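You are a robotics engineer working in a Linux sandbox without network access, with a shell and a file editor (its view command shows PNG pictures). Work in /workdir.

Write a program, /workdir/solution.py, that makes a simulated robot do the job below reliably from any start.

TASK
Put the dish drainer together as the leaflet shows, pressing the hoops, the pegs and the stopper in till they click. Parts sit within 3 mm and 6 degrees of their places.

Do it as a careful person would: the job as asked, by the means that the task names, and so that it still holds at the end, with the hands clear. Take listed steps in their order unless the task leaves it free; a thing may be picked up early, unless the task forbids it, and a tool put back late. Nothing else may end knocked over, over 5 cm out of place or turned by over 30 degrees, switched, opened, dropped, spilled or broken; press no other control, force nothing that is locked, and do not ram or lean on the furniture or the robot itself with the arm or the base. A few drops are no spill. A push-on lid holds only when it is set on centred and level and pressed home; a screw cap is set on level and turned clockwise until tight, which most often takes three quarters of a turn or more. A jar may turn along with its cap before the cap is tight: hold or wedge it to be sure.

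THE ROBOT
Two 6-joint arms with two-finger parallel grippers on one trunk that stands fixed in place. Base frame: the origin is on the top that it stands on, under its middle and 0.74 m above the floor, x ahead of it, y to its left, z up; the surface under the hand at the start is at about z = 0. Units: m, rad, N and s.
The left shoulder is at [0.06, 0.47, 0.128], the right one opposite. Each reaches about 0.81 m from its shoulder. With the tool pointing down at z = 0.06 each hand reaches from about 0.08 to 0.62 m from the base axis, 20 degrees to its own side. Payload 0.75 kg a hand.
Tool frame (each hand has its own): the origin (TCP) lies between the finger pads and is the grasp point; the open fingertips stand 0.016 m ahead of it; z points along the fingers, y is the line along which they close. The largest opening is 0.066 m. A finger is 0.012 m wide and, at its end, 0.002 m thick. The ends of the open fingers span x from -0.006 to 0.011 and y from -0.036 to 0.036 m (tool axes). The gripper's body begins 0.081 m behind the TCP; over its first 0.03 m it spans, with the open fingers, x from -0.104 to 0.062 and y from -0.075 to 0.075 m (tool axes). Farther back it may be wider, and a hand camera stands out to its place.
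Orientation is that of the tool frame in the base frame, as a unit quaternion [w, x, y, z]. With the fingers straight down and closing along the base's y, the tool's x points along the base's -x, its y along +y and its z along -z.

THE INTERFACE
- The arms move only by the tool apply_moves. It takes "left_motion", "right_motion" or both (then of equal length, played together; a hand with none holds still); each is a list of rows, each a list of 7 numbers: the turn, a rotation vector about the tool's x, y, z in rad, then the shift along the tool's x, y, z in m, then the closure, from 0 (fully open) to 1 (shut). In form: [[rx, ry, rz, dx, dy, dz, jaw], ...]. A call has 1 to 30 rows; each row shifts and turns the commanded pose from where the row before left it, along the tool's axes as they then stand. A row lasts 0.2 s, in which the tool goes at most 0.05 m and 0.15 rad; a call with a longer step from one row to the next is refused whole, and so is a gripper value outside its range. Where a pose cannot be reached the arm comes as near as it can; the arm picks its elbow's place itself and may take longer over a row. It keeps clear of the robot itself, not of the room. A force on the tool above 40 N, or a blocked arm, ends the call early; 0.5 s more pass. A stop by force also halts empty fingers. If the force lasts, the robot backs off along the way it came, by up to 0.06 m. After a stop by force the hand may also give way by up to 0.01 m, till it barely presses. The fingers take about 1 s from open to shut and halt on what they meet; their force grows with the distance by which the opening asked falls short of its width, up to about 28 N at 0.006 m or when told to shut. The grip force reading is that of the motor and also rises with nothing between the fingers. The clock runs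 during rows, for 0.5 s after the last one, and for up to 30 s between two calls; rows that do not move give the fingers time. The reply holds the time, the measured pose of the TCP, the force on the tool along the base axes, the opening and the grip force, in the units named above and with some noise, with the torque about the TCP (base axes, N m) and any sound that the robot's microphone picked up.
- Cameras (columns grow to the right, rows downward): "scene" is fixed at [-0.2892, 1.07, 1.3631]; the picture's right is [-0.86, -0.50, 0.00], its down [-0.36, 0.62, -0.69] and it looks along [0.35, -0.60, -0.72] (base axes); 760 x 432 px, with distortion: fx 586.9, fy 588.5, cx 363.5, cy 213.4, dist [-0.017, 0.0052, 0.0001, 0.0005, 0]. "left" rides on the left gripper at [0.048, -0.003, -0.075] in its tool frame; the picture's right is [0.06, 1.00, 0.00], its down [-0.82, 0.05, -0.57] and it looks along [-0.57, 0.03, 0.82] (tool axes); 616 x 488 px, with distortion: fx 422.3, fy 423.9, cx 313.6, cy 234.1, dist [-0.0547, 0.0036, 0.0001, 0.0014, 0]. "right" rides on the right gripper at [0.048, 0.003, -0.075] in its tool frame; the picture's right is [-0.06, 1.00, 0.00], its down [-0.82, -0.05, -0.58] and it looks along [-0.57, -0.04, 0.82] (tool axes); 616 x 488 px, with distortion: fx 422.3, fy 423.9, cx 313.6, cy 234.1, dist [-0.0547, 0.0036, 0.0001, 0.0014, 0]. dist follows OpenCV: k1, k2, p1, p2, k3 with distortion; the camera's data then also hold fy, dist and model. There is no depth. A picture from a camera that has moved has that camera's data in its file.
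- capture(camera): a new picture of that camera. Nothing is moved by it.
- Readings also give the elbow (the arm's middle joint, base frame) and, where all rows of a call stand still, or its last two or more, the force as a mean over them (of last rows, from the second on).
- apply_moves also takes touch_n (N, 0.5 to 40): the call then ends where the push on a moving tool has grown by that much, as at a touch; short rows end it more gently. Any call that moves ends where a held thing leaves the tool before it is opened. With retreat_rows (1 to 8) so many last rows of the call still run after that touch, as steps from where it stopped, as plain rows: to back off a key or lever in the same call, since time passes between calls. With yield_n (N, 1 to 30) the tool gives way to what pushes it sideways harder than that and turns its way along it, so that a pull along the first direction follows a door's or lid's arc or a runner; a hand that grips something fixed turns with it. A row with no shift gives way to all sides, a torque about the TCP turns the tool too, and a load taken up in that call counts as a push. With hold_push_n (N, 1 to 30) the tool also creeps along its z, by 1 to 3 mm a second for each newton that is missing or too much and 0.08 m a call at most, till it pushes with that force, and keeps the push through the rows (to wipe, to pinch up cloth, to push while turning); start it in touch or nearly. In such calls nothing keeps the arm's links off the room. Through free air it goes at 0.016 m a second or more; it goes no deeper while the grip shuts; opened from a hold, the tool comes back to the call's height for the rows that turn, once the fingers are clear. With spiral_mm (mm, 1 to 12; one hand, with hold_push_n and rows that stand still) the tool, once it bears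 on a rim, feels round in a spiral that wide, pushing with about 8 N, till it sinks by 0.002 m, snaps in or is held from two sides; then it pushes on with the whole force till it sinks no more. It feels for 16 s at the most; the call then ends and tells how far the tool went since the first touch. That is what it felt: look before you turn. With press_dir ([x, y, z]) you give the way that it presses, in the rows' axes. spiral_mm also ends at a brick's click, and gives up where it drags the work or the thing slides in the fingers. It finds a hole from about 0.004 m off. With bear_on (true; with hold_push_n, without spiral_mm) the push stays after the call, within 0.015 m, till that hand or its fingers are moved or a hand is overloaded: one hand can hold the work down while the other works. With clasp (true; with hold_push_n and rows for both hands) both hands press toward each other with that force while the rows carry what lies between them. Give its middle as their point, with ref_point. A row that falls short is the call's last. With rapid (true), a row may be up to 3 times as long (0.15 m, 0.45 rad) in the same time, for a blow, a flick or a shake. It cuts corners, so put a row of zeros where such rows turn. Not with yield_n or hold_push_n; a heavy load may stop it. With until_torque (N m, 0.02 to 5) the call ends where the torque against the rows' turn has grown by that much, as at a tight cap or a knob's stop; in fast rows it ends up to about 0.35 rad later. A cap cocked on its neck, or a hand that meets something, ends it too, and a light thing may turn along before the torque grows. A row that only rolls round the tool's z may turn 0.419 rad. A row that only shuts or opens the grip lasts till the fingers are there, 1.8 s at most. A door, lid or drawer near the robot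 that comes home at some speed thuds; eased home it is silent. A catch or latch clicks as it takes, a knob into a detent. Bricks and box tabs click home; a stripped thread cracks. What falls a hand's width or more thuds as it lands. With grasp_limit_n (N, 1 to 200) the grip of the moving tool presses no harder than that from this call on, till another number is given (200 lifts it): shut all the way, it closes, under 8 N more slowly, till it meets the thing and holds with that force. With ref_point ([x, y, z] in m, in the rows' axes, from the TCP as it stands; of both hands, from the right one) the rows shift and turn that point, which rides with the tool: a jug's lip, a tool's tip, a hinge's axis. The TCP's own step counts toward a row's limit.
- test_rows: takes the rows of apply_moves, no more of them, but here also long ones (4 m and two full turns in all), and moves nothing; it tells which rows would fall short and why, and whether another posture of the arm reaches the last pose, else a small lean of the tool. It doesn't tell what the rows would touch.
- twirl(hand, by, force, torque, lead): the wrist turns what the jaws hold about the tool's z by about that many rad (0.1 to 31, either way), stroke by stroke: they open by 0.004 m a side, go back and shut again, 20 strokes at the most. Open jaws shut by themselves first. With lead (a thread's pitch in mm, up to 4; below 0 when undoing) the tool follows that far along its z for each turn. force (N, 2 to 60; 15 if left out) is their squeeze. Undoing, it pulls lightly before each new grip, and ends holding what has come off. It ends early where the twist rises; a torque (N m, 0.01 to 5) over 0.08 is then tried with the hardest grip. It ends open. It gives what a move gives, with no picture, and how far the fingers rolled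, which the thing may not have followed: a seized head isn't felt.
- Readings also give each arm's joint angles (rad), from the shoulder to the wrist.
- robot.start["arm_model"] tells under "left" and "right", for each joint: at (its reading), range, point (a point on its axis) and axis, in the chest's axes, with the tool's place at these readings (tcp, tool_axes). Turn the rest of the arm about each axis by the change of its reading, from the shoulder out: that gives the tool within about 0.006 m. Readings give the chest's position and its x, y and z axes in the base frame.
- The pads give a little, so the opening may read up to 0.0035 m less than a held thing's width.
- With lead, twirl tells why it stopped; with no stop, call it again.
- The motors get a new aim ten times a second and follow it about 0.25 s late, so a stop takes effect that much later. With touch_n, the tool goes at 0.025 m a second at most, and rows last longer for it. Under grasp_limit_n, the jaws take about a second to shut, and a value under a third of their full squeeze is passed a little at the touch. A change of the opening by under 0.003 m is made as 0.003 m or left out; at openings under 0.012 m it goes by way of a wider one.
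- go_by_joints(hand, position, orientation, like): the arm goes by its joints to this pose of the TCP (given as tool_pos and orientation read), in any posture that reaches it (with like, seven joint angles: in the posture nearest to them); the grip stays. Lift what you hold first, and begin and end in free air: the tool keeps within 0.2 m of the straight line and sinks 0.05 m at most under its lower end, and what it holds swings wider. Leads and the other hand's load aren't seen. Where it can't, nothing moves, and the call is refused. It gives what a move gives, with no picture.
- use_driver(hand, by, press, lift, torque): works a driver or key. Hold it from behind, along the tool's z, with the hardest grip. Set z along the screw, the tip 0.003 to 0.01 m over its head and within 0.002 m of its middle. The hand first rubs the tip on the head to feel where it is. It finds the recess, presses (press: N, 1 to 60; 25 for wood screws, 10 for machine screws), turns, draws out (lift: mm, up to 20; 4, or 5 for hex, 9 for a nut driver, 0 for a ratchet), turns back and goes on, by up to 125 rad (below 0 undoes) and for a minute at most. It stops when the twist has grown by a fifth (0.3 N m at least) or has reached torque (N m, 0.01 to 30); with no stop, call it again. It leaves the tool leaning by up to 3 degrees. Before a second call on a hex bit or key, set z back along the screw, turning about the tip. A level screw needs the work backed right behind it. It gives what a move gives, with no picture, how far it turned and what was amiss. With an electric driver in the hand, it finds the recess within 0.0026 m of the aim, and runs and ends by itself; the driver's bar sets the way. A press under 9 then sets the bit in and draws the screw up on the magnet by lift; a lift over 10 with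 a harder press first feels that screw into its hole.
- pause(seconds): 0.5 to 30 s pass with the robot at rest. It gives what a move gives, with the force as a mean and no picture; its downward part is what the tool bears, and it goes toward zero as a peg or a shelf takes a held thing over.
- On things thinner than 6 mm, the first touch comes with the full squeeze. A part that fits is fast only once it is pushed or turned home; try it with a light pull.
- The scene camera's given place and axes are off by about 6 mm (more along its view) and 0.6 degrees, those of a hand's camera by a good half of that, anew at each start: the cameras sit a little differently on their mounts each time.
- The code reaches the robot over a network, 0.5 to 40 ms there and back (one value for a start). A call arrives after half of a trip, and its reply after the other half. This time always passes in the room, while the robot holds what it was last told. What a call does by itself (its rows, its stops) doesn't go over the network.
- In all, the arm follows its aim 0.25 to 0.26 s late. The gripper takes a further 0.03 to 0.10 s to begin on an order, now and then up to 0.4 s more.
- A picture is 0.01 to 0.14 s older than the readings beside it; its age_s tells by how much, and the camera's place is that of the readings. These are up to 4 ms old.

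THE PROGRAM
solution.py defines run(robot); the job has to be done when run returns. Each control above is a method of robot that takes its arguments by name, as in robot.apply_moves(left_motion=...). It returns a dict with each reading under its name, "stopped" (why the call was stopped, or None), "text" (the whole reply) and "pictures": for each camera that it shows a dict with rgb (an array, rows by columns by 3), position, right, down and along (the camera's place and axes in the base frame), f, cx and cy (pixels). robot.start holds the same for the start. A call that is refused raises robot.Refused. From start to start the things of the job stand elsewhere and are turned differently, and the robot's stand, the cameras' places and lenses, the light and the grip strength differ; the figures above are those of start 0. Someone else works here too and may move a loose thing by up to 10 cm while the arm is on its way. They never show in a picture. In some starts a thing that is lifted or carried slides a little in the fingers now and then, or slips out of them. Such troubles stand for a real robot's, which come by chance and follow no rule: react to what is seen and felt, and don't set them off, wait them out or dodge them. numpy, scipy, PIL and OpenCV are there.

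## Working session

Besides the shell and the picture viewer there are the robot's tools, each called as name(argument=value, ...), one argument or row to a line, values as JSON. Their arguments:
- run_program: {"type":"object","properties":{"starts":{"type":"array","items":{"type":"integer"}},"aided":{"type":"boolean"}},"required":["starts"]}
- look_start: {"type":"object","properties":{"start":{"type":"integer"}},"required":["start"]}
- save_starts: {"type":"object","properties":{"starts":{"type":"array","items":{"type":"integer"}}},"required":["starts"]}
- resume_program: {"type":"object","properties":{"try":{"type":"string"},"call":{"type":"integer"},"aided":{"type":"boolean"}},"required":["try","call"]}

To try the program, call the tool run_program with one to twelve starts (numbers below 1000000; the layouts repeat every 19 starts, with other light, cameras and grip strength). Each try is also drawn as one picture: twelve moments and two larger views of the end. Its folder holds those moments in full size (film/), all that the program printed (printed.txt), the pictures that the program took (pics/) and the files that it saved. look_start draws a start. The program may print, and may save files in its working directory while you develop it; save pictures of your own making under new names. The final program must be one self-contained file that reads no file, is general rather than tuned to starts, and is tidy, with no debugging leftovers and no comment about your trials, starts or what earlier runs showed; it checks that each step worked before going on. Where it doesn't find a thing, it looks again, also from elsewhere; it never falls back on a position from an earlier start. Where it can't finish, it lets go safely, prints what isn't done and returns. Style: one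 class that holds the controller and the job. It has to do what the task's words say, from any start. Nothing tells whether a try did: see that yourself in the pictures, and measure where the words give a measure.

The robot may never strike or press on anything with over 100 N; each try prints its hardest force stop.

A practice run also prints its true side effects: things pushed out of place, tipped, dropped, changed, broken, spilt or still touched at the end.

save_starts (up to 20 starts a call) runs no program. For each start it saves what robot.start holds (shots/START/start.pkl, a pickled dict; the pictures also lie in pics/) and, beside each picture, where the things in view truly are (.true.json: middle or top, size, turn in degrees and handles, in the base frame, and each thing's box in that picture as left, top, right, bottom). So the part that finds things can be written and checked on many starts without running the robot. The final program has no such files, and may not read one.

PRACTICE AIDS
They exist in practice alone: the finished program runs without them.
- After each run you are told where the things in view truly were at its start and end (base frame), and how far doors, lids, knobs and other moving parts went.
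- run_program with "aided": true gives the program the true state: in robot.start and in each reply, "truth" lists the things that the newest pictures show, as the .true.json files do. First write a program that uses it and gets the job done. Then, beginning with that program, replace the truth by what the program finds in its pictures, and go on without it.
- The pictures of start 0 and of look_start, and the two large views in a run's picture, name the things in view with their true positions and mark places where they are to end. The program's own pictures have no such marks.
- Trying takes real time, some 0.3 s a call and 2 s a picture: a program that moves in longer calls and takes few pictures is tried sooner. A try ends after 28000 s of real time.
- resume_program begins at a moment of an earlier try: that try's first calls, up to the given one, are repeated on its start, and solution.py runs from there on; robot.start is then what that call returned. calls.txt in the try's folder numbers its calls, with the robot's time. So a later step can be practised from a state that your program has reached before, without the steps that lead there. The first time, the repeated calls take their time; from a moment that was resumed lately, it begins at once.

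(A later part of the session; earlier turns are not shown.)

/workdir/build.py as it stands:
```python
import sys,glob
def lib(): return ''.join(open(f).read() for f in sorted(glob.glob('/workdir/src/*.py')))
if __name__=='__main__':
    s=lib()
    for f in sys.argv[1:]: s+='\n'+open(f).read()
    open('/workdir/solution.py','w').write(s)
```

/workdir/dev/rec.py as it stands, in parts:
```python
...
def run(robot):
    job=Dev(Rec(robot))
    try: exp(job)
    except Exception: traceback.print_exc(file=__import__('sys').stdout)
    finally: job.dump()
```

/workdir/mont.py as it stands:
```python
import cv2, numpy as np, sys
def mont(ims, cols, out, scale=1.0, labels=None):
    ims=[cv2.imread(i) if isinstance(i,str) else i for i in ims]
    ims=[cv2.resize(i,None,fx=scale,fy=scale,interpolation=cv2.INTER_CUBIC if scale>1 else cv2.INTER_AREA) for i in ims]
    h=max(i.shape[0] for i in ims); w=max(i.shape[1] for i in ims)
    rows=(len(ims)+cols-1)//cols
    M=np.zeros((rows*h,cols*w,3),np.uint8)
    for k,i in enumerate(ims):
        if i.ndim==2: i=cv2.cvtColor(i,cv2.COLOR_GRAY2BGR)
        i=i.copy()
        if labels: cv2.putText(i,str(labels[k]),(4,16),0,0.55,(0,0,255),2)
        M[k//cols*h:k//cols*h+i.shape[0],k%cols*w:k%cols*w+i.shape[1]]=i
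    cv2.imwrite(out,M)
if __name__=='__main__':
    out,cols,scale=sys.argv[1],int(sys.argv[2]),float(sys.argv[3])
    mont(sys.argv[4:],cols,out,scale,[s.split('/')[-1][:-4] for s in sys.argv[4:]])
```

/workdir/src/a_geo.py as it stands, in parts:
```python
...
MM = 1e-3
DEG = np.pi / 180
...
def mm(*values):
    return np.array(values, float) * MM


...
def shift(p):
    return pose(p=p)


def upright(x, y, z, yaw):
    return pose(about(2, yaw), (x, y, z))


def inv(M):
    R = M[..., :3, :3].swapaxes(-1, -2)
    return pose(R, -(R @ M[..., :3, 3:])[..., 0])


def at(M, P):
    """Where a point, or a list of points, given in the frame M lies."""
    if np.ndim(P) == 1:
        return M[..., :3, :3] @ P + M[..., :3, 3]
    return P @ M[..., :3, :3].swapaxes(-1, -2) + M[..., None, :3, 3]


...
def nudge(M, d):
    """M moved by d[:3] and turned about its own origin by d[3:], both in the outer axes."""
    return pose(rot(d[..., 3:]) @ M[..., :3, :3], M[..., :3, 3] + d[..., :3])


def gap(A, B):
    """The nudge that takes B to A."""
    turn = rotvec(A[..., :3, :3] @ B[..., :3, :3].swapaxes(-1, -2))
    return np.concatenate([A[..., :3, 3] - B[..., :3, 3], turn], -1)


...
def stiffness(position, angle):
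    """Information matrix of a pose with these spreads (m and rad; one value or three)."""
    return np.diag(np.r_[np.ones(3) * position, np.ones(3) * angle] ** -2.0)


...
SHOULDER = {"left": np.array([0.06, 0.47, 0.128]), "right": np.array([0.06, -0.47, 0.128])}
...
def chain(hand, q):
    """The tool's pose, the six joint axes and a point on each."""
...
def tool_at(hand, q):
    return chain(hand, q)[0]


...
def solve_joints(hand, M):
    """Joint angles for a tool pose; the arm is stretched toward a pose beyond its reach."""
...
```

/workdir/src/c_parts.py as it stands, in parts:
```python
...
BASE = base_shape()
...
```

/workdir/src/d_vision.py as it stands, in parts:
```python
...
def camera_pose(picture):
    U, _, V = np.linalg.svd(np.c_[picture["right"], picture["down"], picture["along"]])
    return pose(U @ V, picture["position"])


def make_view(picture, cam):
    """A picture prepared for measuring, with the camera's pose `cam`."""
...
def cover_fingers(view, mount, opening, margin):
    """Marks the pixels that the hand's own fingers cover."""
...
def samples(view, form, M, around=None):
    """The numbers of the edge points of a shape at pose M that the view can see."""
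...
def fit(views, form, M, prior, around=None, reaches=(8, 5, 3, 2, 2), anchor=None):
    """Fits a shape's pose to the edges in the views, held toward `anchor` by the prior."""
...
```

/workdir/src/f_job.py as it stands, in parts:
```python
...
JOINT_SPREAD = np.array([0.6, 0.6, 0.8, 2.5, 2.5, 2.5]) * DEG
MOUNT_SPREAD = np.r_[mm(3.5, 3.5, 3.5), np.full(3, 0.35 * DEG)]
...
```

run_program(
  starts=[0,6],
  aided=true,
)

```text
start 0: the program ran to its end; ended at 341 s after 202 calls; force stops 0; side effects: none; picture: runs/004_start0/film.png
truly, at the start (base frame, m): drainer base middle [0.387, 0.067, 0.018], turned -94.0 degrees; cutlery holder middle [0.324, -0.41, 0.054], turned 9.0 degrees; cutlery divider middle [0.343, -0.31, 0.066], turned -90.0 degrees; cutlery holder middle [0.445, -0.321, 0.057], turned 139.0 degrees; cutlery divider middle [0.273, -0.31, 0.066], turned -90.0 degrees; tall plate hoop middle [0.492, 0.39, 0.07], turned -8.0 degrees; tall plate hoop middle [0.448, 0.397, 0.07], turned -8.0 degrees; tall plate hoop middle [0.403, 0.403, 0.07], turned -8.0 degrees; low plate hoop middle [0.359, 0.409, 0.05], turned -8.0 degrees; low plate hoop middle [0.314, 0.415, 0.05], turned -8.0 degrees; low plate hoop middle [0.269, 0.422, 0.05], turned -8.0 degrees; low plate hoop middle [0.225, 0.428, 0.05], turned -8.0 degrees; glass peg middle [0.263, -0.187, 0.062], turned -90.0 degrees; glass peg middle [0.318, -0.187, 0.062], turned -90.0 degrees; glass peg middle [0.373, -0.187, 0.062], turned -90.0 degrees; glass peg middle [0.428, -0.187, 0.062], turned -90.0 degrees
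truly, at the end (base frame, m): drainer base middle [0.387, 0.067, 0.018], turned -94.0 degrees; cutlery holder middle [0.324, -0.41, 0.054], turned 9.0 degrees; cutlery divider middle [0.343, -0.31, 0.066], turned -90.0 degrees; cutlery holder middle [0.445, -0.321, 0.057], turned 139.0 degrees; cutlery divider middle [0.273, -0.31, 0.066], turned -90.0 degrees; tall plate hoop middle [0.492, 0.39, 0.07], turned -8.0 degrees; tall plate hoop middle [0.448, 0.397, 0.07], turned -8.0 degrees; tall plate hoop middle [0.403, 0.403, 0.07], turned -8.0 degrees; low plate hoop middle [0.359, 0.409, 0.05], turned -8.0 degrees; low plate hoop middle [0.314, 0.415, 0.05], turned -8.0 degrees; low plate hoop middle [0.269, 0.422, 0.05], turned -8.0 degrees; low plate hoop middle [0.225, 0.428, 0.05], turned -8.0 degrees; glass peg middle [0.263, -0.187, 0.062], turned -90.0 degrees; glass peg middle [0.318, -0.187, 0.062], turned -90.0 degrees; glass peg middle [0.373, -0.187, 0.062], turned -90.0 degrees; glass peg middle [0.428, -0.187, 0.062], turned -90.0 degrees
-0.05  0.16  0.24] [-0.56  7.69 -3.31 -6.82 -6.34  1.48  4.69 37.71 17.16  0.24  0.68  8.29]
  settle [ 1.51  0.99  0.49  0.33 -0.21  0.25] [-0.56  7.69 -3.31 -1.17 -6.34  1.48  4.3  37.71 17.16  0.24  0.68  8.29]
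   down [ 0.15  0.98  0.81  0.25 -0.06 -0.  ]
   down [ 0.4  -0.25  0.4   0.14 -0.03 -0.  ]
   down [-0.53  0.63  0.04  0.17  0.08  0.  ]
travel [ 0.68 -0.64  1.03 -0.32 -0.07  0.37]
 line [-0.53  0.96 -8.9   0.63  0.56  0.19]
  settle [ 0.37 -0.19 -0.39  0.38  0.36 -0.04] [-0.32  8.43 -6.38 -1.35  5.51 -0.46  4.6  52.3   0.04  2.7   6.22  6.77]
   down [-0.63 -0.11 -0.8   0.15  0.02  0.08]
   down [ 0.48 -0.97  1.82 -0.1  -0.19 -0.14]
   down [-0.53 -0.68 -2.54 -0.08  0.03  0.32]
travel [ 2.33  0.82  3.94 -0.44 -0.53  0.16]
 line [ 0.17 -0.49  0.14 -0.15 -0.03  0.2 ]
  settle [ 0.06 -0.59 -0.76 -0.15 -0.03 -0.02] [-0.18  8.29 -4.69 -1.89 -0.18  0.49  4.81 50.05  0.04  2.09  3.49  1.13]
  settle [ 0.31 -0.09  1.19 -0.22 -0.25 -0.02] [-0.18  8.29 -4.69 -1.16 -1.81  0.49  4.81 46.62  0.04  2.09  3.49  1.13]
   down [ 0.22 -0.13  0.39 -0.01  0.04  0.09]
   down [ 0.2  -0.39  0.5  -0.01  0.05 -0.01]
   down [-0.12 -0.16  1.11 -0.01  0.04 -0.01]
travel [-1.29  3.3  -3.72  0.81  0.34 -0.08]
 line [-1.4   0.74 -2.63  0.44  0.17 -0.16]
  settle [-1.14  0.36 -2.64  0.32  0.19 -0.05] [-1.53 10.07 -8.31 -1.16 -0.61  0.78  4.69 51.98  3.12  4.04  9.82  1.5 ]
  settle [ 0.99 -1.79 -0.15 -0.35 -0.26 -0.05] [-1.83 10.07 -8.31 -1.16 -0.61  1.22  4.69 51.19  4.32  3.4   3.2   1.5 ]
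  settle [-0.6   0.03  0.36 -0.06  0.03  0.06] [-1.83 10.07 -8.31 -1.16  0.01  1.22  4.69 51.19  4.32  3.4   3.2   1.5 ]
  settle [ 0.8   0.1   1.42 -0.2  -0.05  0.06] [-1.83 10.07 -8.31 -2.42  0.01  1.5   4.69 51.19  4.32  3.4   4.99  2.29]
   down [-0.11  0.68 -1.1   0.07  0.13  0.07]
   down [0.17 0.41 0.5  0.07 0.13 0.07]
   down [-0.98  0.67 -0.15  0.21  0.21  0.08]
travel [ 0.43  0.44  1.16  0.14 -0.19 -0.02]
 line [-0.55 -0.43  0.19  0.03  0.14  0.24]
  settle [ 1.52  1.26 -1.03  0.14 -0.07  0.13] [ -2.08  12.55 -12.86  -1.5    1.07   1.63   5.41  51.14   3.24   2.61  12.34   2.21]
  settle [-1.4   1.5  -1.72  0.25  0.38  0.01] [ -2.08  12.55 -12.86  -1.5    3.4    1.63   6.34  52.04   3.24   0.72  12.34   2.21]
  settle [ 0.08 -0.01  0.23 -0.09 -0.08  0.01] [ -2.08  12.55 -12.86  -1.21   3.4    1.63   6.26  51.2    3.65   0.72  11.94   1.88]
   down [ 0.04  0.14 -0.67 -0.09 -0.08  0.02]
   down [ 0.41 -0.4   0.2  -0.2  -0.2   0.03]
   down [-0.06 -0.24 -1.85  0.13  0.27 -0.09]

start 6: the program ran to its end; ended at 315 s after 185 calls; force stops 0; side effects: none; picture: runs/004_start6/film.png
truly, at the start (base frame, m): drainer base middle [0.255, 0.068, 0.018], turned 83.0 degrees; cutlery holder middle [0.452, -0.297, 0.057], turned 112.0 degrees; cutlery divider middle [0.3, -0.353, 0.066], turned -81.0 degrees; cutlery holder middle [0.358, -0.327, 0.057], turned 110.0 degrees; cutlery divider middle [0.231, -0.364, 0.066], turned -81.0 degrees; tall plate hoop middle [0.466, 0.402, 0.07], turned 5.0 degrees; tall plate hoop middle [0.421, 0.398, 0.07], turned 5.0 degrees; tall plate hoop middle [0.377, 0.393, 0.07], turned 5.0 degrees; low plate hoop middle [0.332, 0.389, 0.05], turned 5.0 degrees; low plate hoop middle [0.287,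 0.385, 0.05], turned 5.0 degrees; low plate hoop middle [0.242, 0.381, 0.05], turned 5.0 degrees; low plate hoop middle [0.197, 0.376, 0.05], turned 5.0 degrees; glass peg middle [0.203, -0.244, 0.062], turned -81.0 degrees; glass peg middle [0.257, -0.235, 0.062], turned -81.0 degrees; glass peg middle [0.311, -0.227, 0.062], turned -81.0 degrees; glass peg middle [0.366, -0.219, 0.062], turned -81.0 degrees
truly, at the end (base frame, m): drainer base middle [0.255, 0.068, 0.018], turned 83.0 degrees; cutlery holder middle [0.452, -0.297, 0.057], turned 112.0 degrees; cutlery divider middle [0.3, -0.353, 0.066], turned -81.0 degrees; cutlery holder middle [0.358, -0.327, 0.057], turned 110.0 degrees; cutlery divider middle [0.231, -0.364, 0.066], turned -81.0 degrees; tall plate hoop middle [0.466, 0.402, 0.07], turned 5.0 degrees; tall plate hoop middle [0.421, 0.398, 0.07], turned 5.0 degrees; tall plate hoop middle [0.377, 0.393, 0.07], turned 5.0 degrees; low plate hoop middle [0.332, 0.389, 0.05], turned 5.0 degrees; low plate hoop middle [0.287, 0.385, 0.05], turned 5.0 degrees; low plate hoop middle [0.242, 0.381, 0.05], turned 5.0 degrees; low plate hoop middle [0.197, 0.376, 0.05], turned 5.0 degrees; glass peg middle [0.203, -0.244, 0.062], turned -81.0 degrees; glass peg middle [0.257, -0.235, 0.062], turned -81.0 degrees; glass peg middle [0.311, -0.227, 0.062], turned -81.0 degrees; glass peg middle [0.366, -0.219, 0.062], turned -81.0 degrees
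.02  0.09  0.1 ]
  settle [-0.23  1.64 -1.58  0.38 -0.18 -0.26] [-3.95 -0.97  1.44 -2.01 -4.44 -1.2   3.14 23.61 17.81  0.5   0.97  4.92]
  settle [ 0.28 -0.09 -0.39 -0.   -0.02 -0.02] [-3.42 -0.97  1.44 -2.01 -4.44 -1.2   3.14 25.82 15.13  0.26  3.02  5.7 ]
   down [-0.57  0.77 -0.4   0.21  0.13  0.25]
   down [ 0.6  -0.19 -0.15 -0.11 -0.07 -0.05]
   down [-0.34 -0.23  0.05  0.1   0.08 -0.12]
travel [-0.7   1.37 -1.65  0.13  0.24  0.23]
 line [-0.37  0.33 -1.16  0.08 -0.1  -0.14]
   down [-0.42  0.13 -2.12  0.    0.14  0.14]
   down [ 0.36  0.31  0.68 -0.02  0.02  0.06]
   down [ 1.11  0.1   0.17 -0.05 -0.2   0.  ]
travel [ 0.15 -0.46 -1.85  0.55  0.39 -0.05]
 line [-1.08  0.35  0.96  0.2   0.17 -0.33]
  settle [-0.34  0.52 -0.45  0.17 -0.04  0.05] [-3.91 -1.53  3.17 -1.17 -1.91 -0.35  2.23 29.93 17.5  -0.69  1.68  3.05]
  settle [-0.4   0.74 -0.94  0.19  0.06  0.05] [-4.04 -1.53  3.17 -1.17 -1.91 -1.22  2.23 29.93 17.5  -0.2   2.78  3.05]
  settle [ 1.54 -0.58  0.1  -0.08 -0.12  0.05] [-4.04 -1.53  3.17 -1.17 -1.91 -0.62  2.23 31.79 14.36  0.42  2.41  3.05]
  settle [ 0.25  0.83  1.16  0.2   0.17 -0.09] [-4.04 -1.53  3.17 -1.17  2.41 -0.62  3.75 31.79 14.36  0.2   3.33  3.05]
   down [ 0.17 -0.59 -0.68 -0.05 -0.02 -0.01]
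   down [ 0.5  -1.06  0.63 -0.05 -0.02  0.03]
   down [-0.27 -0.1   0.64 -0.04 -0.03  0.08]
travel [ 0.36  0.14 -1.85 -0.14  0.11 -0.01]
 line [-0.56  0.04 -0.57  0.06 -0.08 -0.01]
  settle [ 0.69  0.44 -1.86  0.05 -0.09 -0.1 ] [-2.58 -1.04  2.71 -0.32  0.11  1.11  2.67 31.79 16.95  1.4   2.34  2.02]
  settle [ 0.63 -0.44 -0.34 -0.05 -0.05 -0.01] [-2.58 -1.04  2.71 -0.32  1.44  1.11  2.67 34.29 13.4   1.3   2.34  2.45]
  settle [ 0.63 -0.44 -0.34 -0.05 -0.05 -0.01] [-2.58 -1.04  2.71 -0.32 -0.73  1.11  2.67 34.29 13.4   1.3   2.34  2.45]
  settle [ 0.52 -0.34 -0.34 -0.05 -0.05 -0.01] [-2.58 -1.04  2.71 -0.32 -3.13  1.11  2.67 34.29 13.4   1.3   2.34  2.45]
   down [-0.36 -0.11 -1.63  0.08  0.26 -0.07]
   down [ 0.49 -0.73 -1.19 -0.15 -0.02 -0.01]
   down [-0.16  1.11 -0.75  0.11 -0.   -0.07]
travel [ 1.5  -0.56  1.29 -0.5  -0.14 -0.37]
 line [ 0.05 -0.08  1.26 -0.09 -0.14  0.13]
   down [ 0.1  -0.06  0.56  0.09  0.03 -0.08]
   down [-0.09 -0.11  0.57  0.1   0.03 -0.03]
   down [ 0.41 -0.44  0.71 -0.01  0.05  0.02]
travel [-1.28  0.71 -2.09  0.13  0.2   0.01]
 line [-0.07 -0.38 -0.55 -0.08 -0.25  0.06]
   down [-0.38  0.1  -0.37  0.22 -0.05  0.09]
   down [-0.13 -0.09 -1.72  0.01 -0.12  0.16]
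   down [ 0.51  0.19  0.52 -0.06  0.08  0.16]
```

```bash
cd /workdir; ls runs
```

```text
002_start0
003_start6
004_start0
004_start6
```

```bash
cd /workdir; head -48 runs/004_start0/printed.txt | cut -c1-190; grep '^cal' runs/004_start6/printed.txt; ls -la --time-style=full-iso runs/004_start*/log.pkl; head -5 runs/004_start0/calls.txt | cut -c1-200
```

```text
t: 0.8
left_tool_pos: [0.3209, 0.1501, 0.2393]
left_orientation: [-0.003, 0.0, 1.0, 0.003]
left_wrist_force: [2.6, -2.4, 4.5]
left_ft_torque: [0.15, 0.07, 0.0]
left_opening: 0.066
left_finger_force: 0.1
left_joint angles: [0.885, 0.194, 0.0, 1.285, 0.002, 1.676, 0.885]
left_elbow: [0.133, 0.3799, 0.411]
right_tool_pos: [0.3285, -0.1327, 0.2397]
right_orientation: [-0.004, 0.0, 1.0, -0.006]
right_wrist_force: [-0.4, -0.8, -0.4]
right_ft_torque: [-0.04, -0.07, 0.0]
right_opening: 0.066
right_finger_force: 0.1
right_joint angles: [0.901, 0.265, 0.0, 1.18, -0.002, 1.71, 0.897]
right_elbow: [0.1449, -0.363, 0.402]
chest position: [0.0002, 0.0, 0.128]
chest axes: [[1.0, 0.0, 0.0], [0.0, 1.0, 0.0], [0.0, 0.0, 1.0]]
t: 1.5
left_tool_pos: [0.3208, 0.1502, 0.2393]
left_orientation: [-0.003, 0.0, 1.0, 0.003]
left_wrist_force: [-0.7, 0.3, 0.8]
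left_ft_torque: [-0.11, -0.11, -0.01]
left_opening: 0.066
left_finger_force: 0.1
left_joint angles: [0.885, 0.194, 0.0, 1.285, 0.002, 1.676, 0.885]
left_elbow: [0.133, 0.3799, 0.411]
right_tool_pos: [0.3283, -0.1321, 0.2398]
right_orientation: [-0.004, -0.001, 1.0, -0.005]
right_wrist_force: [-0.7, 1.4, 1.1]
right_ft_torque: [-0.06, -0.05, -0.03]
right_opening: 0.066
right_finger_force: 0.0
right_joint angles: [0.901, 0.265, 0.0, 1.18, 0.0, 1.709, 0.899]
right_elbow: [0.1449, -0.363, 0.402]
chest position: [0.0002, 0.0, 0.128]
chest axes: [[1.0, 0.0, 0.0], [0.0, 1.0, 0.0], [0.0, 0.0, 1.0]]
cal 5 left 1 off [-0.    0.01  0.09 -0.02  3.59 -0.75] mount [ 0.12 -0.17 -0.81] [-0.04  0.04 -0.01] base [377.01  72.19  -0.03] -90.78 rms 0.02 9s
cal 7 left 2 off [-0.    0.38  0.36 -0.24  3.54  2.62] mount [ 1.27  0.64 -4.17] [-0.37  0.11  0.04] base [372.59  65.75  -0.15] -94.17 rms 0.41 16s
cal 9 left 3 off [-0.   -0.03  0.78 -0.27  3.59  2.39] mount [ 1.29  0.62 -3.4 ] [-0.32  0.01  0.04] base [371.32  67.74   0.03] -93.91 rms 0.75 19s
cal 11 left 4 off [-0.   -0.06  0.8  -0.3   3.57  2.48] mount [ 1.01  0.98 -3.39] [-0.31  0.03  0.04] base [371.32  67.32   0.05] -93.97 rms 0.77 24s
cal 13 left 5 off [-0.   -0.05  0.73 -0.34  3.57  2.57] mount [ 0.71  1.   -2.82] [-0.38  0.05  0.04] base [371.48  66.85  -0.37] -94.01 rms 0.98 29s
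cal 16 left 6 off [ 0.   -0.03  0.69 -0.32  3.53  2.63] mount [ 0.75  0.92 -2.3 ] [-0.39 -0.    0.04] base [371.77  66.36  -0.55] -94.09 rms 1.11 35s
cal 18 left 7 off [ 0.02 -0.01  0.65 -0.32  3.51  2.62] mount [ 0.98  1.02 -2.03] [-0.33 -0.04  0.04] base [372.03  66.18  -0.52] -94.05 rms 1.29 38s
cal 20 left 8 off [ 0.01  0.05  0.58 -0.33  3.52  2.62] mount [ 1.08  1.04 -1.87] [-0.33 -0.05  0.04] base [372.13  65.93  -0.62] -94.03 rms 1.24 42s
cal 22 left 9 off [ 0.01  0.07  0.53 -0.33  3.55  2.58] mount [ 1.17  1.06 -1.86] [-0.28 -0.05  0.04] base [372.35  65.93  -0.43] -93.98 rms 1.27 47s
cal 25 right 1 off [ 0.19 -0.34  0.09  2.29 -0.78 -1.52] mount [ 1.32 -2.45  0.1 ] [-0.09  0.01 -0.01] base [378.45  70.74  -0.4 ] -93.11 rms 1.21 52s
cal 5 left 1 off [ 0.   -0.12 -0.21 -2.63 -2.22  0.03] mount [ 0.01 -0.02 -0.04] [0.06 0.02 0.  ] base [257.54  61.41  -0.  ] 83.82 rms 0.02 9s
cal 7 left 2 off [-0.    0.34 -0.37 -3.14 -2.02  1.62] mount [-0.53 -0.38 -1.63] [-0.   -0.03  0.03] base [256.06  59.16  -0.06] 82.19 rms 0.19 15s
cal 9 left 3 off [-0.    0.28 -0.26 -3.31 -2.07  1.97] mount [-0.48 -0.45 -1.66] [-0.19  0.01  0.04] base [254.86  59.33  -0.21] 81.78 rms 0.56 19s
cal 11 left 4 off [-0.    0.14 -0.03 -3.32 -2.19  2.01] mount [-0.56 -0.41 -1.92] [-0.2  -0.    0.04] base [254.43  59.91  -0.06] 81.77 rms 0.70 23s
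cal 13 left 5 off [-0.   -0.08  0.29 -3.36 -2.23  2.1 ] mount [-0.44 -0.52 -2.32] [-0.21 -0.03  0.04] base [253.44  61.11   0.35] 81.74 rms 0.81 29s
cal 15 left 6 off [-0.   -0.14  0.44 -3.4  -2.28  2.16] mount [-0.48 -0.63 -2.47] [-0.24 -0.02  0.04] base [252.89  61.41   0.09] 81.72 rms 0.86 32s
cal 17 left 7 off [-0.   -0.12  0.42 -3.39 -2.28  2.13] mount [-0.56 -0.67 -2.6 ] [-0.22 -0.    0.04] base [252.93  61.33   0.06] 81.76 rms 0.88 35s
cal 20 left 8 off [ 0.01 -0.16  0.44 -3.36 -2.28  2.1 ] mount [-0.44 -0.57 -2.49] [-0.19 -0.05  0.04] base [253.1   61.45   0.11] 81.81 rms 1.10 43s
cal 22 left 9 off [-0.01 -0.16  0.44 -3.35 -2.26  2.08] mount [-0.18 -0.63 -2.55] [-0.2  -0.1   0.04] base [253.06  61.57   0.28] 81.79 rms 1.18 46s
cal 25 right 1 off [-0.43 -0.53 -0.08  0.08  0.72  3.58] mount [ 0.93 -2.6  -2.07] [-0.03 -0.03  0.08] base [258.25  64.1    0.28] 82.53 rms 1.13 52s
cal 28 right 2 off [-0.89 -0.95  1.22  0.44  0.04  2.94] mount [ 2.9   1.64 -4.39] [ 0.1  -0.17  0.04] base [257.27  63.69   0.28] 82.39 rms 1.08 58s
cal 30 right 3 off [-0.68 -0.64  0.98  0.13  0.1   3.18] mount [ 3.49  2.84 -5.05] [-0.03 -0.23  0.03] base [257.46  64.27   0.61] 82.39 rms 1.21 62s
cal 32 right 4 off [-0.69 -0.54  0.87  0.14  0.13  3.12] mount [ 3.95  3.05 -5.13] [ 0.02 -0.29  0.03] base [257.66  64.49   0.75] 82.42 rms 1.19 65s
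cal 34 right 5 off [-0.66 -0.76  1.11  0.16  0.    3.19] mount [ 4.05  2.37 -4.49] [-0.11 -0.3   0.04] base [257.22  64.58   0.85] 82.35 rms 1.21 70s
cal 36 right 6 off [-0.66 -0.75  1.1   0.16 -0.01  3.18] mount [ 4.06  2.14 -4.47] [-0.13 -0.3   0.04] base [257.25  64.74   0.95] 82.35 rms 1.19 73s
cal 38 right 7 off [-0.64 -0.68  0.96  0.16  0.08  3.19] mount [ 3.96  2.07 -4.43] [-0.13 -0.28  0.04] base [257.31  65.02   1.15] 82.35 rms 1.19 77s
cal 40 right 8 off [-0.65 -0.65  0.91  0.16  0.1   3.17] mount [ 3.85  1.98 -4.6 ] [-0.14 -0.26  0.04] base [257.34  65.15   1.34] 82.36 rms 1.18 80s
cal 42 right 9 off [-0.65 -0.63  0.87  0.15  0.12  3.15] mount [ 3.82  1.88 -4.6 ] [-0.14 -0.26  0.04] base [257.43  65.31   1.5 ] 82.37 rms 1.17 83s
-rw-r--r-- 1 agent agent 54297959 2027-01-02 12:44:03.916304536 +0000 runs/004_start0/log.pkl
-rw-r--r-- 1 agent agent 54213766 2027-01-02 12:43:47.632303849 +0000 runs/004_start6/log.pkl
1 0.8 s go_by_joints
2 1.5 s go_by_joints
3 4.9 s apply_moves
4 6.8 s apply_moves
5 6.8 s capture
```

```bash
cd /workdir; grep '^cal' runs/004_start0/printed.txt | tail -2; cat >> off.py <<'E'
def load(path):
    L=pickle.load(open(path+'/log.pkl','rb')); V=[]
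    for d in L['views']:
        name,kw,r=L['log'][d['n']-1]; p=r['pictures'][d['hand']]; v=make_view(p,d['cam']); cover_fingers(v,d['mount'],d['opening'],4)
        v.given=camera_pose(p); v.truth=r.get('truth'); v.__dict__.update({k:x for k,x in d.items() if k!='cam'}); V.append(v)
    L['V']=V; return L
def recal(L):
    for v in L['V']:
        off,mount,gm=L['cal'][v.hand]; v.q=solve_joints(v.hand,v.given@inv(gm)); v.cam=tool_at(v.hand,v.q+off)@mount; v.mount=mount; cover_fingers(v,mount,v.opening,4)
E
cat > an1.py <<'E'
from off import *
def grav(h,q):
    M,ax,pt=chain(h,q); masses=[(1,0.8,pt[1]+0.7*(pt[2]-pt[1])),(2,0.75,pt[2]+0.6*(pt[3]-pt[2])),(4,0.1,at(M,mm(0,0,-160))),(5,0.6,at(M,mm(-12,0,-95)))]
    return np.array([sum(ax[j]@np.cross(c-pt[j],[0,0,-9.81*m]) for i,m,c in masses if i>=j) for j in range(6)])
for run,B0 in(('runs/004_start0',(.387,.067,-94)),('runs/004_start6',(.255,.068,83))):
    L=load(run); recal(L); V=[v for v in L['V'] if v.tag=='']; D=[]
    for v in V:
        f=fit([v],BASE,L['base'],stiffness(.01,.05),reaches=(5,3,2,2,2)); sp=BASE.edges[samples(v,BASE,f.pose),:3].mean(0)
        D.append((v.hand,v.q,inv(v.cam)@f.pose,sp,grav(v.hand,v.q)-[0,6,3.3,0,0,0],f))
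    def res(x,mode):
        out=[]
        for h,q,M,sp,g,f in D:
            y=x[4:28] if h=='left' else x[28:52]; k=6 if 'S' in mode else 0
            dq=y[:6]+y[12:18]*g*('c' in mode)+(x[52:58]*g if 'C' in mode else 0)
            T=tool_at(h,q+dq)
            if 'b' in mode: T=shift(SHOULDER[h])@nudge(np.eye(4),y[18:24])@shift(-SHOULDER[h])@T
            M=M.copy(); M[:3,3]*=1+x[58]*('s' in mode)
            out.append(gap(T@nudge(L['cal'][h][2],y[6:12])@M@shift(sp),upright(B0[0]+x[0],B0[1]+x[1],x[3],B0[2]*DEG+x[2])@shift(sp))/np.repeat((.35*MM,.1*DEG),3))
        pr=np.r_[JOINT_SPREAD,MOUNT_SPREAD,np.full(6,.01),np.full(3,.003),np.full(3,.005)]
        return np.r_[np.ravel(out),x[:4]/([.0003,.0003,.005,.0001] if 't' in mode else [1,1,1,.0007]),x[4:52]/np.r_[pr,pr],x[52:58]/.01,x[58]/.01]
    for mode in('','t','C','Ct','b','bt','s','Cs','Cst'):
        r=least_squares(res,np.zeros(59),args=(mode,),x_scale=.01); x=r.x; e=r.fun[:6*len(D)].reshape(-1,6)*np.repeat((.35,.1),3)
        print(run[-6:],mode,'cost %.0f'%r.cost,'rms',e.std(0),'base',x[[0,1,3]]*1e3,round(x[2]/DEG,2),'C',x[52:58]*1e3,'s %.4f'%x[58])
        for y in(x[4:28],x[28:52]): print('      off',y[:6]/DEG,'mount',y[6:9]*1e3,y[9:12]/DEG,'b',y[18:21]*1e3,y[21:24]/DEG)
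E
python3 an1.py
```

```text
cal 40 right 8 off [ 0.09 -0.1   0.15  2.65 -0.8  -2.11] mount [ 0.43 -0.02 -0.12] [-0.2  -0.2  -0.04] base [380.17  73.63   0.81] -92.82 rms 1.13 83s
cal 43 right 9 off [ 0.08 -0.03  0.08  2.64 -0.78 -2.15] mount [ 0.58 -0.19 -0.19] [-0.22 -0.22 -0.04] base [380.35  73.69   0.75] -92.8 rms 1.15 89s
start0  cost 78 rms [0.31 0.5  0.24 0.14 0.11 0.07] base [-6.58  6.74  0.63] 1.2 C [0. 0. 0. 0. 0. 0.] s 0.0000
      off [ 1.26 -0.03  0.61 -0.32  3.59  2.61] mount [ 1.45  0.84 -2.92] [-0.33 -0.06  0.04] b [0. 0. 0.] [ 0. -0. -0.]
      off [ 0.08 -0.02  0.07  2.63 -0.78 -2.15] mount [ 0.57 -0.25 -0.12] [-0.23 -0.22 -0.04] b [0. 0. 0.] [0. 0. 0.]
start0 t cost 287 rms [0.56 0.72 0.52 0.12 0.18 0.16] base [-2.97  2.59 -0.1 ] 0.95 C [0. 0. 0. 0. 0. 0.] s 0.0000
      off [ 1.27  0.44 -0.16 -0.32  3.73  2.79] mount [1.34 0.62 0.57] [-0.42 -0.13  0.05] b [-0.  0. -0.] [-0.  0. -0.]
      off [-0.4  -0.22  0.41  2.64 -0.85 -2.33] mount [ 0.49  0.   -0.34] [-0.17 -0.19 -0.05] b [0. 0. 0.] [0. 0. 0.]
start0 C cost 68 rms [0.33 0.41 0.21 0.14 0.11 0.06] base [-6.79  6.65  0.86] 1.19 C [ 0.    0.28 -4.4  -0.18  3.15 -1.58] s 0.0000
      off [ 1.21 -0.01  0.6  -0.26  3.63  2.53] mount [ 1.43  0.86 -2.91] [-0.29 -0.08  0.04] b [ 0. -0. -0.] [0. 0. 0.]
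      off [ 0.1  -0.05  0.16  2.61 -0.81 -2.11] mount [ 0.57 -0.2  -0.18] [-0.22 -0.22 -0.04] b [ 0. -0.  0.] [-0. -0. -0.]
start0 Ct cost 262 rms [0.52 0.68 0.55 0.14 0.16 0.16] base [-2.61  2.45 -0.05] 0.95 C [ 0.   -0.43 -7.1  -4.63  6.46  5.81] s 0.0000
      off [ 1.27  0.47 -0.23 -0.25  3.77  2.73] mount [1.18 0.7  0.74] [-0.4  -0.18  0.05] b [-0. -0.  0.] [ 0. -0. -0.]
      off [-0.44 -0.14  0.44  2.63 -0.91 -2.35] mount [ 0.55  0.04 -0.67] [-0.16 -0.21 -0.05] b [ 0. -0.  0.] [-0.  0. -0.]
start0 b cost 49 rms [0.26 0.36 0.24 0.12 0.1  0.05] base [-7.04  5.46  0.03] 1.1 C [0. 0. 0. 0. 0. 0.] s 0.0000
      off [ 0.71  0.01  0.53 -0.35  3.55  2.3 ] mount [ 0.98  1.02 -1.51] [-0.24 -0.06  0.04] b [1.13 1.53 1.16] [ 0.25 -0.16  0.16]
      off [ 0.03  0.29 -0.08  2.64 -0.75 -2.09] mount [ 0.74 -0.29 -0.46] [-0.24 -0.25 -0.04] b [-1.13 -1.53 -1.76] [ 0.21 -0.16  0.01]
start0 bt cost 58 rms [0.27 0.35 0.24 0.12 0.1  0.05] base [-0.12  0.04  0.  ] 0.53 C [0. 0. 0. 0. 0. 0.] s 0.0000
      off [ 0.27  0.04  0.51 -0.35  3.54  2.33] mount [ 0.96  1.01 -1.28] [-0.25 -0.06  0.04] b [11.65 -0.71  1.32] [ 0.23 -0.16  0.06]
      off [-0.44  0.28 -0.07  2.64 -0.74 -2.1 ] mount [ 0.75 -0.28 -0.52] [-0.24 -0.25 -0.04] b [ 0.38 -3.61 -1.85] [ 0.21 -0.16 -0.1 ]
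start0 s cost 77 rms [0.31 0.5  0.22 0.14 0.11 0.06] base [-6.7   6.73  0.63] 1.2 C [0. 0. 0. 0. 0. 0.] s -0.0016
      off [ 1.25 -0.04  0.63 -0.32  3.58  2.6 ] mount [ 1.25  0.88 -2.44] [-0.32 -0.06  0.04] b [ 0. -0.  0.] [-0.  0. -0.]
      off [ 0.09 -0.02  0.08  2.62 -0.79 -2.14] mount [ 0.41 -0.28  0.33] [-0.23 -0.22 -0.04] b [0. 0. 0.] [0. 0. 0.]
start0 Cs cost 68 rms [0.32 0.41 0.21 0.14 0.11 0.06] base [-6.87  6.64  0.87] 1.19 C [-0.    0.28 -4.27 -0.33  2.95 -1.46] s -0.0011
      off [ 1.2  -0.02  0.61 -0.26  3.63  2.53] mount [ 1.31  0.89 -2.6 ] [-0.29 -0.08  0.04] b [-0. -0. -0.] [-0.  0.  0.]
      off [ 0.11 -0.05  0.16  2.61 -0.81 -2.1 ] mount [ 0.47 -0.22  0.1 ] [-0.22 -0.22 -0.04] b [-0.  0.  0.] [0. 0. 0.]
start0 Cst cost 262 rms [0.5  0.68 0.56 0.14 0.16 0.16] base [-2.58  2.45 -0.05] 0.95 C [-0.   -0.42 -7.22 -4.44  6.64  5.65] s 0.0012
      off [ 1.27  0.48 -0.24 -0.25  3.77  2.73] mount [1.31 0.67 0.39] [-0.4  -0.18  0.05] b [-0.  0.  0.] [-0. -0. -0.]
      off [-0.44 -0.15  0.44  2.64 -0.9  -2.35] mount [ 0.66  0.05 -0.99] [-0.16 -0.21 -0.05] b [ 0. -0. -0.] [-0.  0.  0.]
start6  cost 83 rms [0.27 0.43 0.49 0.09 0.15 0.08] base [ 2.45 -2.78  1.54] -0.63 C [0. 0. 0. 0. 0. 0.] s 0.0000
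      off [ 0.66 -0.41  0.65 -3.3  -2.25  2.12] mount [ 0.18 -0.63 -3.42] [-0.21 -0.13  0.05] b [-0.  0.  0.] [-0. -0. -0.]
      off [-0.65 -0.66  0.89  0.15  0.11  3.14] mount [ 3.82  1.9  -4.62] [-0.14 -0.26  0.05] b [0. 0. 0.] [0. 0. 0.]
start6 t cost 141 rms [0.4  0.45 0.68 0.14 0.14 0.07] base [ 1.44 -1.48  0.16] -0.59 C [0. 0. 0. 0. 0. 0.] s 0.0000
      off [ 0.6  -0.53  0.99 -3.28 -2.39  2.01] mount [ 0.39 -0.54 -3.56] [-0.19 -0.11  0.04] b [ 0. -0.  0.] [-0.  0. -0.]
      off [-0.51 -0.53  0.83  0.15  0.04  3.21] mount [ 3.74  1.95 -3.82] [-0.16 -0.25  0.05] b [0. 0. 0.] [0. 0. 0.]
start6 C cost 68 rms [0.29 0.37 0.31 0.08 0.15 0.07] base [ 2.18 -2.38  2.05] -0.63 C [-0.    0.61 -1.16 -2.35 -1.06 -2.77] s 0.0000
      off [ 0.64 -0.43  0.75 -3.29 -2.26  2.1 ] mount [ 0.27 -0.54 -3.93] [-0.19 -0.14  0.05] b [-0.  0. -0.] [ 0. -0. -0.]
      off [-0.61 -0.64  0.86  0.14  0.13  3.18] mount [ 3.87  2.   -4.81] [-0.13 -0.27  0.05] b [ 0. -0.  0.] [-0. -0. -0.]
start6 Ct cost 116 rms [0.41 0.41 0.46 0.13 0.15 0.08] base [ 1.17 -1.17  0.16] -0.6 C [ 0.    1.12  0.73  0.77  0.61 -5.58] s 0.0000
      off [ 0.59 -0.52  1.14 -3.28 -2.44  2.04] mount [ 0.33 -0.36 -3.66] [-0.15 -0.12  0.04] b [ 0. -0. -0.] [-0. -0. -0.]
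      off [-0.48 -0.55  0.85  0.17  0.02  3.24] mount [ 3.67  1.99 -3.54] [-0.14 -0.25  0.05] b [ 0.  0. -0.] [ 0. -0. -0.]
start6 b cost 28 rms [0.2  0.17 0.25 0.07 0.07 0.05] base [ 2.04 -2.48  0.09] -0.46 C [0. 0. 0. 0. 0. 0.] s 0.0000
      off [ 0.4   0.1   0.35 -3.43 -2.24  1.81] mount [ 0.05 -0.76 -2.66] [-0.18 -0.15  0.04] b [-0.03  2.39 -0.78] [-0.08 -0.35  0.09]
      off [-0.42 -0.35  0.48  0.09  0.16  3.09] mount [ 3.75  2.01 -3.59] [-0.13 -0.29  0.05] b [ 0.03 -2.39 -0.93] [ 0.1   0.17 -0.1 ]
start6 bt cost 29 rms [0.2  0.17 0.25 0.07 0.07 0.05] base [ 0.03 -0.03  0.  ] -0.23 C [0. 0. 0. 0. 0. 0.] s 0.0000
      off [ 0.58  0.1   0.35 -3.43 -2.24  1.8 ] mount [ 0.06 -0.76 -2.68] [-0.18 -0.15  0.04] b [-3.62  4.03 -0.88] [-0.08 -0.35  0.13]
      off [-0.23 -0.34  0.47  0.09  0.16  3.09] mount [ 3.74  2.02 -3.54] [-0.13 -0.29  0.05] b [ 0.19 -0.81 -0.96] [ 0.1   0.18 -0.05]
start6 s cost 70 rms [0.31 0.38 0.33 0.09 0.15 0.07] base [ 2.03 -2.61  1.75] -0.63 C [0. 0. 0. 0. 0. 0.] s -0.0051
      off [ 0.62 -0.41  0.66 -3.3  -2.24  2.08] mount [-0.29 -0.65 -2.43] [-0.22 -0.13  0.05] b [-0.  0. -0.] [-0.  0. -0.]
      off [-0.58 -0.64  0.88  0.14  0.08  3.2 ] mount [ 3.25  2.02 -3.53] [-0.15 -0.25  0.05] b [0. 0. 0.] [0. 0. 0.]
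start6 Cs cost 62 rms [0.31 0.31 0.26 0.08 0.14 0.07] base [ 1.95 -2.38  2.18] -0.62 C [ 0.    0.39 -0.77 -2.2  -2.11 -3.74] s -0.0038
      off [ 0.61 -0.43  0.73 -3.29 -2.25  2.07] mount [-0.09 -0.59 -3.14] [-0.2  -0.14  0.05] b [-0.  0. -0.] [-0. -0. -0.]
      off [-0.57 -0.63  0.85  0.14  0.11  3.21] mount [ 3.45  2.06 -4.05] [-0.14 -0.26  0.05] b [ 0. -0.  0.] [-0. -0. -0.]
start6 Cst cost 109 rms [0.41 0.35 0.42 0.14 0.15 0.08] base [ 1.07 -1.15  0.17] -0.59 C [-0.    0.87  1.15  1.03 -0.38 -6.45] s -0.0041
      off [ 0.58 -0.51  1.11 -3.29 -2.44  2.02] mount [-0.07 -0.42 -2.73] [-0.17 -0.12  0.04] b [-0. -0. -0.] [ 0. -0.  0.]
      off [-0.45 -0.53  0.83  0.16  0.    3.26] mount [ 3.2   2.06 -2.67] [-0.15 -0.24  0.05] b [ 0. -0. -0.] [-0. -0.  0.]
```

```bash
cd /workdir; cat > an1.py <<'E'
from off import *
def grav(h,q):
    M,ax,pt=chain(h,q); masses=[(1,0.8,pt[1]+0.7*(pt[2]-pt[1])),(2,0.75,pt[2]+0.6*(pt[3]-pt[2])),(4,0.1,at(M,mm(0,0,-160))),(5,0.6,at(M,mm(-12,0,-95)))]
    return np.array([sum(ax[j]@np.cross(c-pt[j],[0,0,-9.81*m]) for i,m,c in masses if i>=j) for j in range(6)])
for run,B0 in(('runs/004_start0',(.387,.067,-94)),('runs/004_start6',(.255,.068,83))):
    L=load(run); recal(L); V=[v for v in L['V'] if v.tag=='']; D=[]
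    for v in V:
        f=fit([v],BASE,L['base'],stiffness(.01,.05),reaches=(5,3,2,2,2)); sp=BASE.edges[samples(v,BASE,f.pose),:3].mean(0)
        mv=[m for m in L['moves'] if m[0]==v.n-1][0]; d=np.sign(mv[5][-1]-mv[5][max(-6,-len(mv[5]))])
        D.append((v.hand,v.q,inv(v.cam)@f.pose,sp,grav(v.hand,v.q),f,d))
    def res(x,mode):
        out=[]
        for h,q,M,sp,g,f,d in D:
            y=x[4:28] if h=='left' else x[28:52]
            dq=y[:6]+y[12:18]*(q-[0,0,1.7,0,1,0])*('g' in mode)+(x[52:58]*(g-[0,6,3.3,0,0,0]) if 'C' in mode else 0)+(x[59:65]*np.tanh(g/.03)*[0,0,0,1,1,1] if 'B' in mode else 0)+(x[65:71]*d if 'D' in mode else 0)
            T=tool_at(h,q+dq)
            T=shift(SHOULDER[h])@nudge(np.eye(4),y[18:24])@shift(-SHOULDER[h])@T
            M=M.copy(); M[:3,3]*=1+x[58]*('s' in mode)
            out.append(gap(T@nudge(L['cal'][h][2],y[6:12])@M@shift(sp),upright(B0[0]+x[0],B0[1]+x[1],x[3],B0[2]*DEG+x[2])@shift(sp))/np.repeat((.25*MM,.07*DEG),3))
        pr=np.r_[JOINT_SPREAD,MOUNT_SPREAD,np.full(6,.01),np.full(3,.004),np.full(3,.005)]
        return np.r_[np.ravel(out),x[:4]/([.0003,.0003,.005,.0001]),x[4:52]/np.r_[pr,pr],x[52:58]/.01,x[58:]/.01]
    for mode in('','C','g','B','D','s'):
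        r=least_squares(res,np.zeros(71),args=(mode,),x_scale=.01); x=r.x; e=r.fun[:6*len(D)].reshape(-1,6)*np.repeat((.25,.07),3)
        print(run[-6:],mode,'cost %.0f'%r.cost,'rms',e.std(0),'C',x[52:58]*1e3,'s %.4f'%x[58],'B',x[59:65]*1e3,'D',x[65:71]*1e3,'g',x[16:22]*1e3,x[40:46]*1e3)
        if mode=='': print(np.c_[e,[d[5].hits for d in D],[d[5].share for d in D],[d[1] for d in D]])
E
python3 an1.py
```

```text
start0  cost 97 rms [0.26 0.35 0.24 0.12 0.1  0.05] C [0. 0. 0. 0. 0. 0.] s 0.0000 B [0. 0. 0. 0. 0. 0.] D [0. 0. 0. 0. 0. 0.] g [-0. -0.  0.  0.  0. -0.] [ 0.  0. -0. -0.  0.  0.]
[[ -0.05  -0.25  -0.53  -0.15  -0.23  -0.08 621.     0.9   -0.92   0.11   1.19  -0.26   1.78  -0.64]
 [ -0.18   0.08  -0.28  -0.07   0.08  -0.02 513.     0.86  -1.24   0.25   1.48   0.68   1.04   1.88]
 [ -0.31  -0.52   0.19  -0.01   0.04  -0.03 285.     0.74  -1.41   0.17   2.07   1.19   0.87  -0.04]
 [  0.08  -0.18  -0.15  -0.07   0.06   0.05 420.     0.82  -1.77  -0.03   2.19   1.15   1.06   2.18]
 [  0.3    0.8   -0.11   0.19   0.06   0.09 543.     0.86  -0.7   -0.22   1.99  -0.09   0.71   2.12]
 [ -0.34  -0.58   0.3   -0.06   0.08  -0.08 444.     0.85  -0.41   0.12   1.74  -0.85   1.18  -0.68]
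 [ -0.13  -0.05   0.41  -0.17   0.05  -0.03 438.     0.92  -0.2   -0.02   1.86  -0.86   1.1   -1.62]
 [ -0.1    0.16  -0.02   0.14  -0.02   0.03 475.     0.86  -0.28  -0.44   2.29  -0.88   0.84  -2.16]
 [  0.67   0.55   0.17   0.17  -0.1    0.1  370.     0.75  -0.98  -0.19   2.15  -0.26   0.59  -0.4 ]
 [  0.08   0.49  -0.25   0.12  -0.16  -0.04 612.     0.84   0.92  -0.24   1.77   0.43   1.18   1.09]
 [ -0.07  -0.21  -0.12  -0.13  -0.1   -0.01 445.     0.79   1.32   0.19   1.54  -0.63   1.23  -1.28]
 [  0.23   0.25  -0.02  -0.01  -0.05   0.05 447.     0.75   1.06   0.22   1.69  -0.12   0.78  -0.39]
 [ -0.34   0.05   0.3   -0.02   0.08  -0.02 349.     0.75   1.36   0.2    1.6   -0.47   0.99   2.33]
 [ -0.31  -0.11   0.04  -0.1    0.05   0.   284.     0.73   0.6    0.02   1.91   0.88   0.76   1.61]
 [  0.19  -0.12   0.1   -0.06   0.17   0.06 442.     0.78   0.64   0.16   1.74   0.84   0.82   2.57]
 [ -0.13  -0.12   0.24  -0.03  -0.05   0.01 531.     0.81   0.77   0.18   1.74   0.92   0.64   1.52]
 [  0.31   0.16  -0.29   0.01  -0.03   0.04 452.     0.86   0.88   0.32   1.46   0.12   0.84  -1.26]
 [  0.04  -0.37   0.     0.25   0.11  -0.   275.     0.79   1.3    0.06   1.98  -1.08   0.61  -2.64]]
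start0 C cost 92 rms [0.25 0.32 0.23 0.12 0.1  0.05] C [ 0.   -0.08 -2.98 -0.89  2.3  -4.46] s 0.0000 B [0. 0. 0. 0. 0. 0.] D [0. 0. 0. 0. 0. 0.] g [-0.  0.  0.  0. -0. -0.] [-0.  0. -0. -0. -0.  0.]
start0 g cost 85 rms [0.24 0.33 0.2  0.1  0.1  0.05] C [0. 0. 0. 0. 0. 0.] s 0.0000 B [0. 0. 0. 0. 0. 0.] D [0. 0. 0. 0. 0. 0.] g [ 2.7   4.45  2.   -1.62  1.17  0.61] [-2.48 -2.45  0.36  4.58  0.73 -0.31]
start0 B cost 88 rms [0.23 0.34 0.22 0.11 0.09 0.06] C [ 0. -0. -0.  0.  0.  0.] s 0.0000 B [ 0.    0.    0.   -1.25 -1.23 -0.28] D [0. 0. 0. 0. 0. 0.] g [-0. -0.  0. -0. -0.  0.] [ 0. -0. -0. -0. -0. -0.]
start0 D cost 95 rms [0.25 0.35 0.25 0.12 0.1  0.05] C [ 0.  0. -0. -0.  0. -0.] s 0.0000 B [-0.  0. -0.  0. -0.  0.] D [ 0.06 -0.1   0.18  0.33  0.05  0.26] g [-0. -0.  0. -0.  0.  0.] [-0. -0. -0. -0.  0. -0.]
start0 s cost 97 rms [0.26 0.36 0.22 0.12 0.1  0.05] C [0. 0. 0. 0. 0. 0.] s -0.0012 B [0. 0. 0. 0. 0. 0.] D [0. 0. 0. 0. 0. 0.] g [-0.  0.  0.  0. -0.  0.] [ 0. -0. -0. -0. -0.  0.]
start6  cost 49 rms [0.2  0.17 0.25 0.07 0.07 0.05] C [0. 0. 0. 0. 0. 0.] s 0.0000 B [0. 0. 0. 0. 0. 0.] D [0. 0. 0. 0. 0. 0.] g [ 0. -0. -0. -0. -0. -0.] [ 0. -0. -0.  0. -0. -0.]
[[ -0.02  -0.44  -0.58   0.12  -0.15  -0.02 497.     0.85  -0.96  -0.03   1.38  -0.28   1.58  -1.03]
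 [  0.29   0.11   0.26  -0.09   0.05  -0.04 255.     0.83  -1.2    0.29   1.65   0.37   1.38   1.18]
 [ -0.03   0.34   0.31   0.08  -0.02  -0.12 301.     0.77  -0.81   0.29   1.7   -0.43   1.11   2.11]
 [ -0.29   0.21   0.02   0.07   0.06   0.05 597.     0.87  -0.73  -0.17   2.12  -0.73   1.2   -0.34]
 [ -0.16   0.1    0.34  -0.03   0.06   0.03 453.     0.79  -1.    -0.62   2.28   0.2    0.94   1.89]
 [ -0.23  -0.17   0.07  -0.09  -0.03   0.05 403.     0.78  -1.72  -0.39   2.51   1.3    0.85   1.19]
 [  0.1   -0.03  -0.34  -0.    -0.14   0.1  433.     0.8   -2.11  -0.21   2.62   1.61   1.08   1.35]
 [  0.02  -0.19   0.01   0.03   0.08   0.05 300.     0.83  -1.54  -0.01   1.89   0.51   1.34  -1.7 ]
 [  0.35   0.07  -0.1   -0.06   0.07  -0.02 193.     0.8   -1.36   0.27   1.74   0.32   1.36  -1.87]
 [  0.42   0.    -0.5    0.11  -0.13   0.05 529.     0.94   0.91  -0.11   1.61   0.37   1.35   0.69]
 [  0.02   0.     0.14  -0.03  -0.05  -0.02 572.     0.89   1.45  -0.     1.92  -0.8    0.86  -1.61]
 [ -0.02   0.07  -0.03   0.01   0.03  -0.02 514.     0.86   0.94   0.3    1.44   0.3    1.03  -2.8 ]
 [ -0.31   0.04   0.    -0.04  -0.02   0.02 327.     0.85   0.95   0.31   1.44   0.43   0.96  -2.17]
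 [ -0.2   -0.17  -0.11  -0.09  -0.    -0.06 368.     0.92   1.4    0.32   1.55  -0.37   1.26   0.78]
 [ -0.02   0.12  -0.07   0.07   0.07   0.02 290.     0.82   1.4    0.32   1.66  -0.38   0.92   2.2 ]
 [ -0.07  -0.08   0.17   0.01  -0.01   0.   323.     0.87   1.15   0.33   1.74   0.89   0.56   1.14]
 [  0.04   0.02   0.17  -0.02  -0.    -0.02 597.     0.89   0.77   0.18   1.77   0.99   1.19   0.91]
 [  0.15   0.01   0.23  -0.05   0.08   0.01 585.     0.88   0.69   0.22   1.61   0.85   1.47   0.55]]
start6 C cost 48 rms [0.21 0.17 0.26 0.06 0.07 0.05] C [ 0.    0.07  0.4  -1.79 -0.83 -1.21] s 0.0000 B [0. 0. 0. 0. 0. 0.] D [0. 0. 0. 0. 0. 0.] g [-0. -0.  0.  0.  0.  0.] [-0. -0.  0. -0.  0.  0.]
start6 g cost 44 rms [0.19 0.17 0.19 0.06 0.08 0.05] C [0. 0. 0. 0. 0. 0.] s 0.0000 B [0. 0. 0. 0. 0. 0.] D [0. 0. 0. 0. 0. 0.] g [1.99 1.73 1.74 0.35 1.82 0.11] [-1.46 -0.06  1.81  0.65  0.67 -0.13]
start6 B cost 47 rms [0.2  0.18 0.25 0.06 0.07 0.05] C [ 0.  0.  0.  0. -0. -0.] s -0.0000 B [-0.    0.    0.   -0.6  -0.19 -0.08] D [0. 0. 0. 0. 0. 0.] g [-0.  0.  0.  0. -0. -0.] [-0. -0.  0.  0.  0.  0.]
start6 D cost 47 rms [0.2  0.16 0.25 0.06 0.07 0.05] C [-0. -0. -0.  0. -0.  0.] s 0.0000 B [ 0.  0. -0. -0.  0.  0.] D [-0.1  -0.01  0.03  0.34 -0.15 -0.06] g [-0. -0.  0.  0. -0. -0.] [-0.  0. -0. -0.  0. -0.]
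start6 s cost 47 rms [0.21 0.17 0.21 0.07 0.07 0.05] C [0. 0. 0. 0. 0. 0.] s -0.0018 B [0. 0. 0. 0. 0. 0.] D [0. 0. 0. 0. 0. 0.] g [-0. -0.  0.  0.  0. -0.] [ 0. -0. -0.  0.  0.  0.]
```

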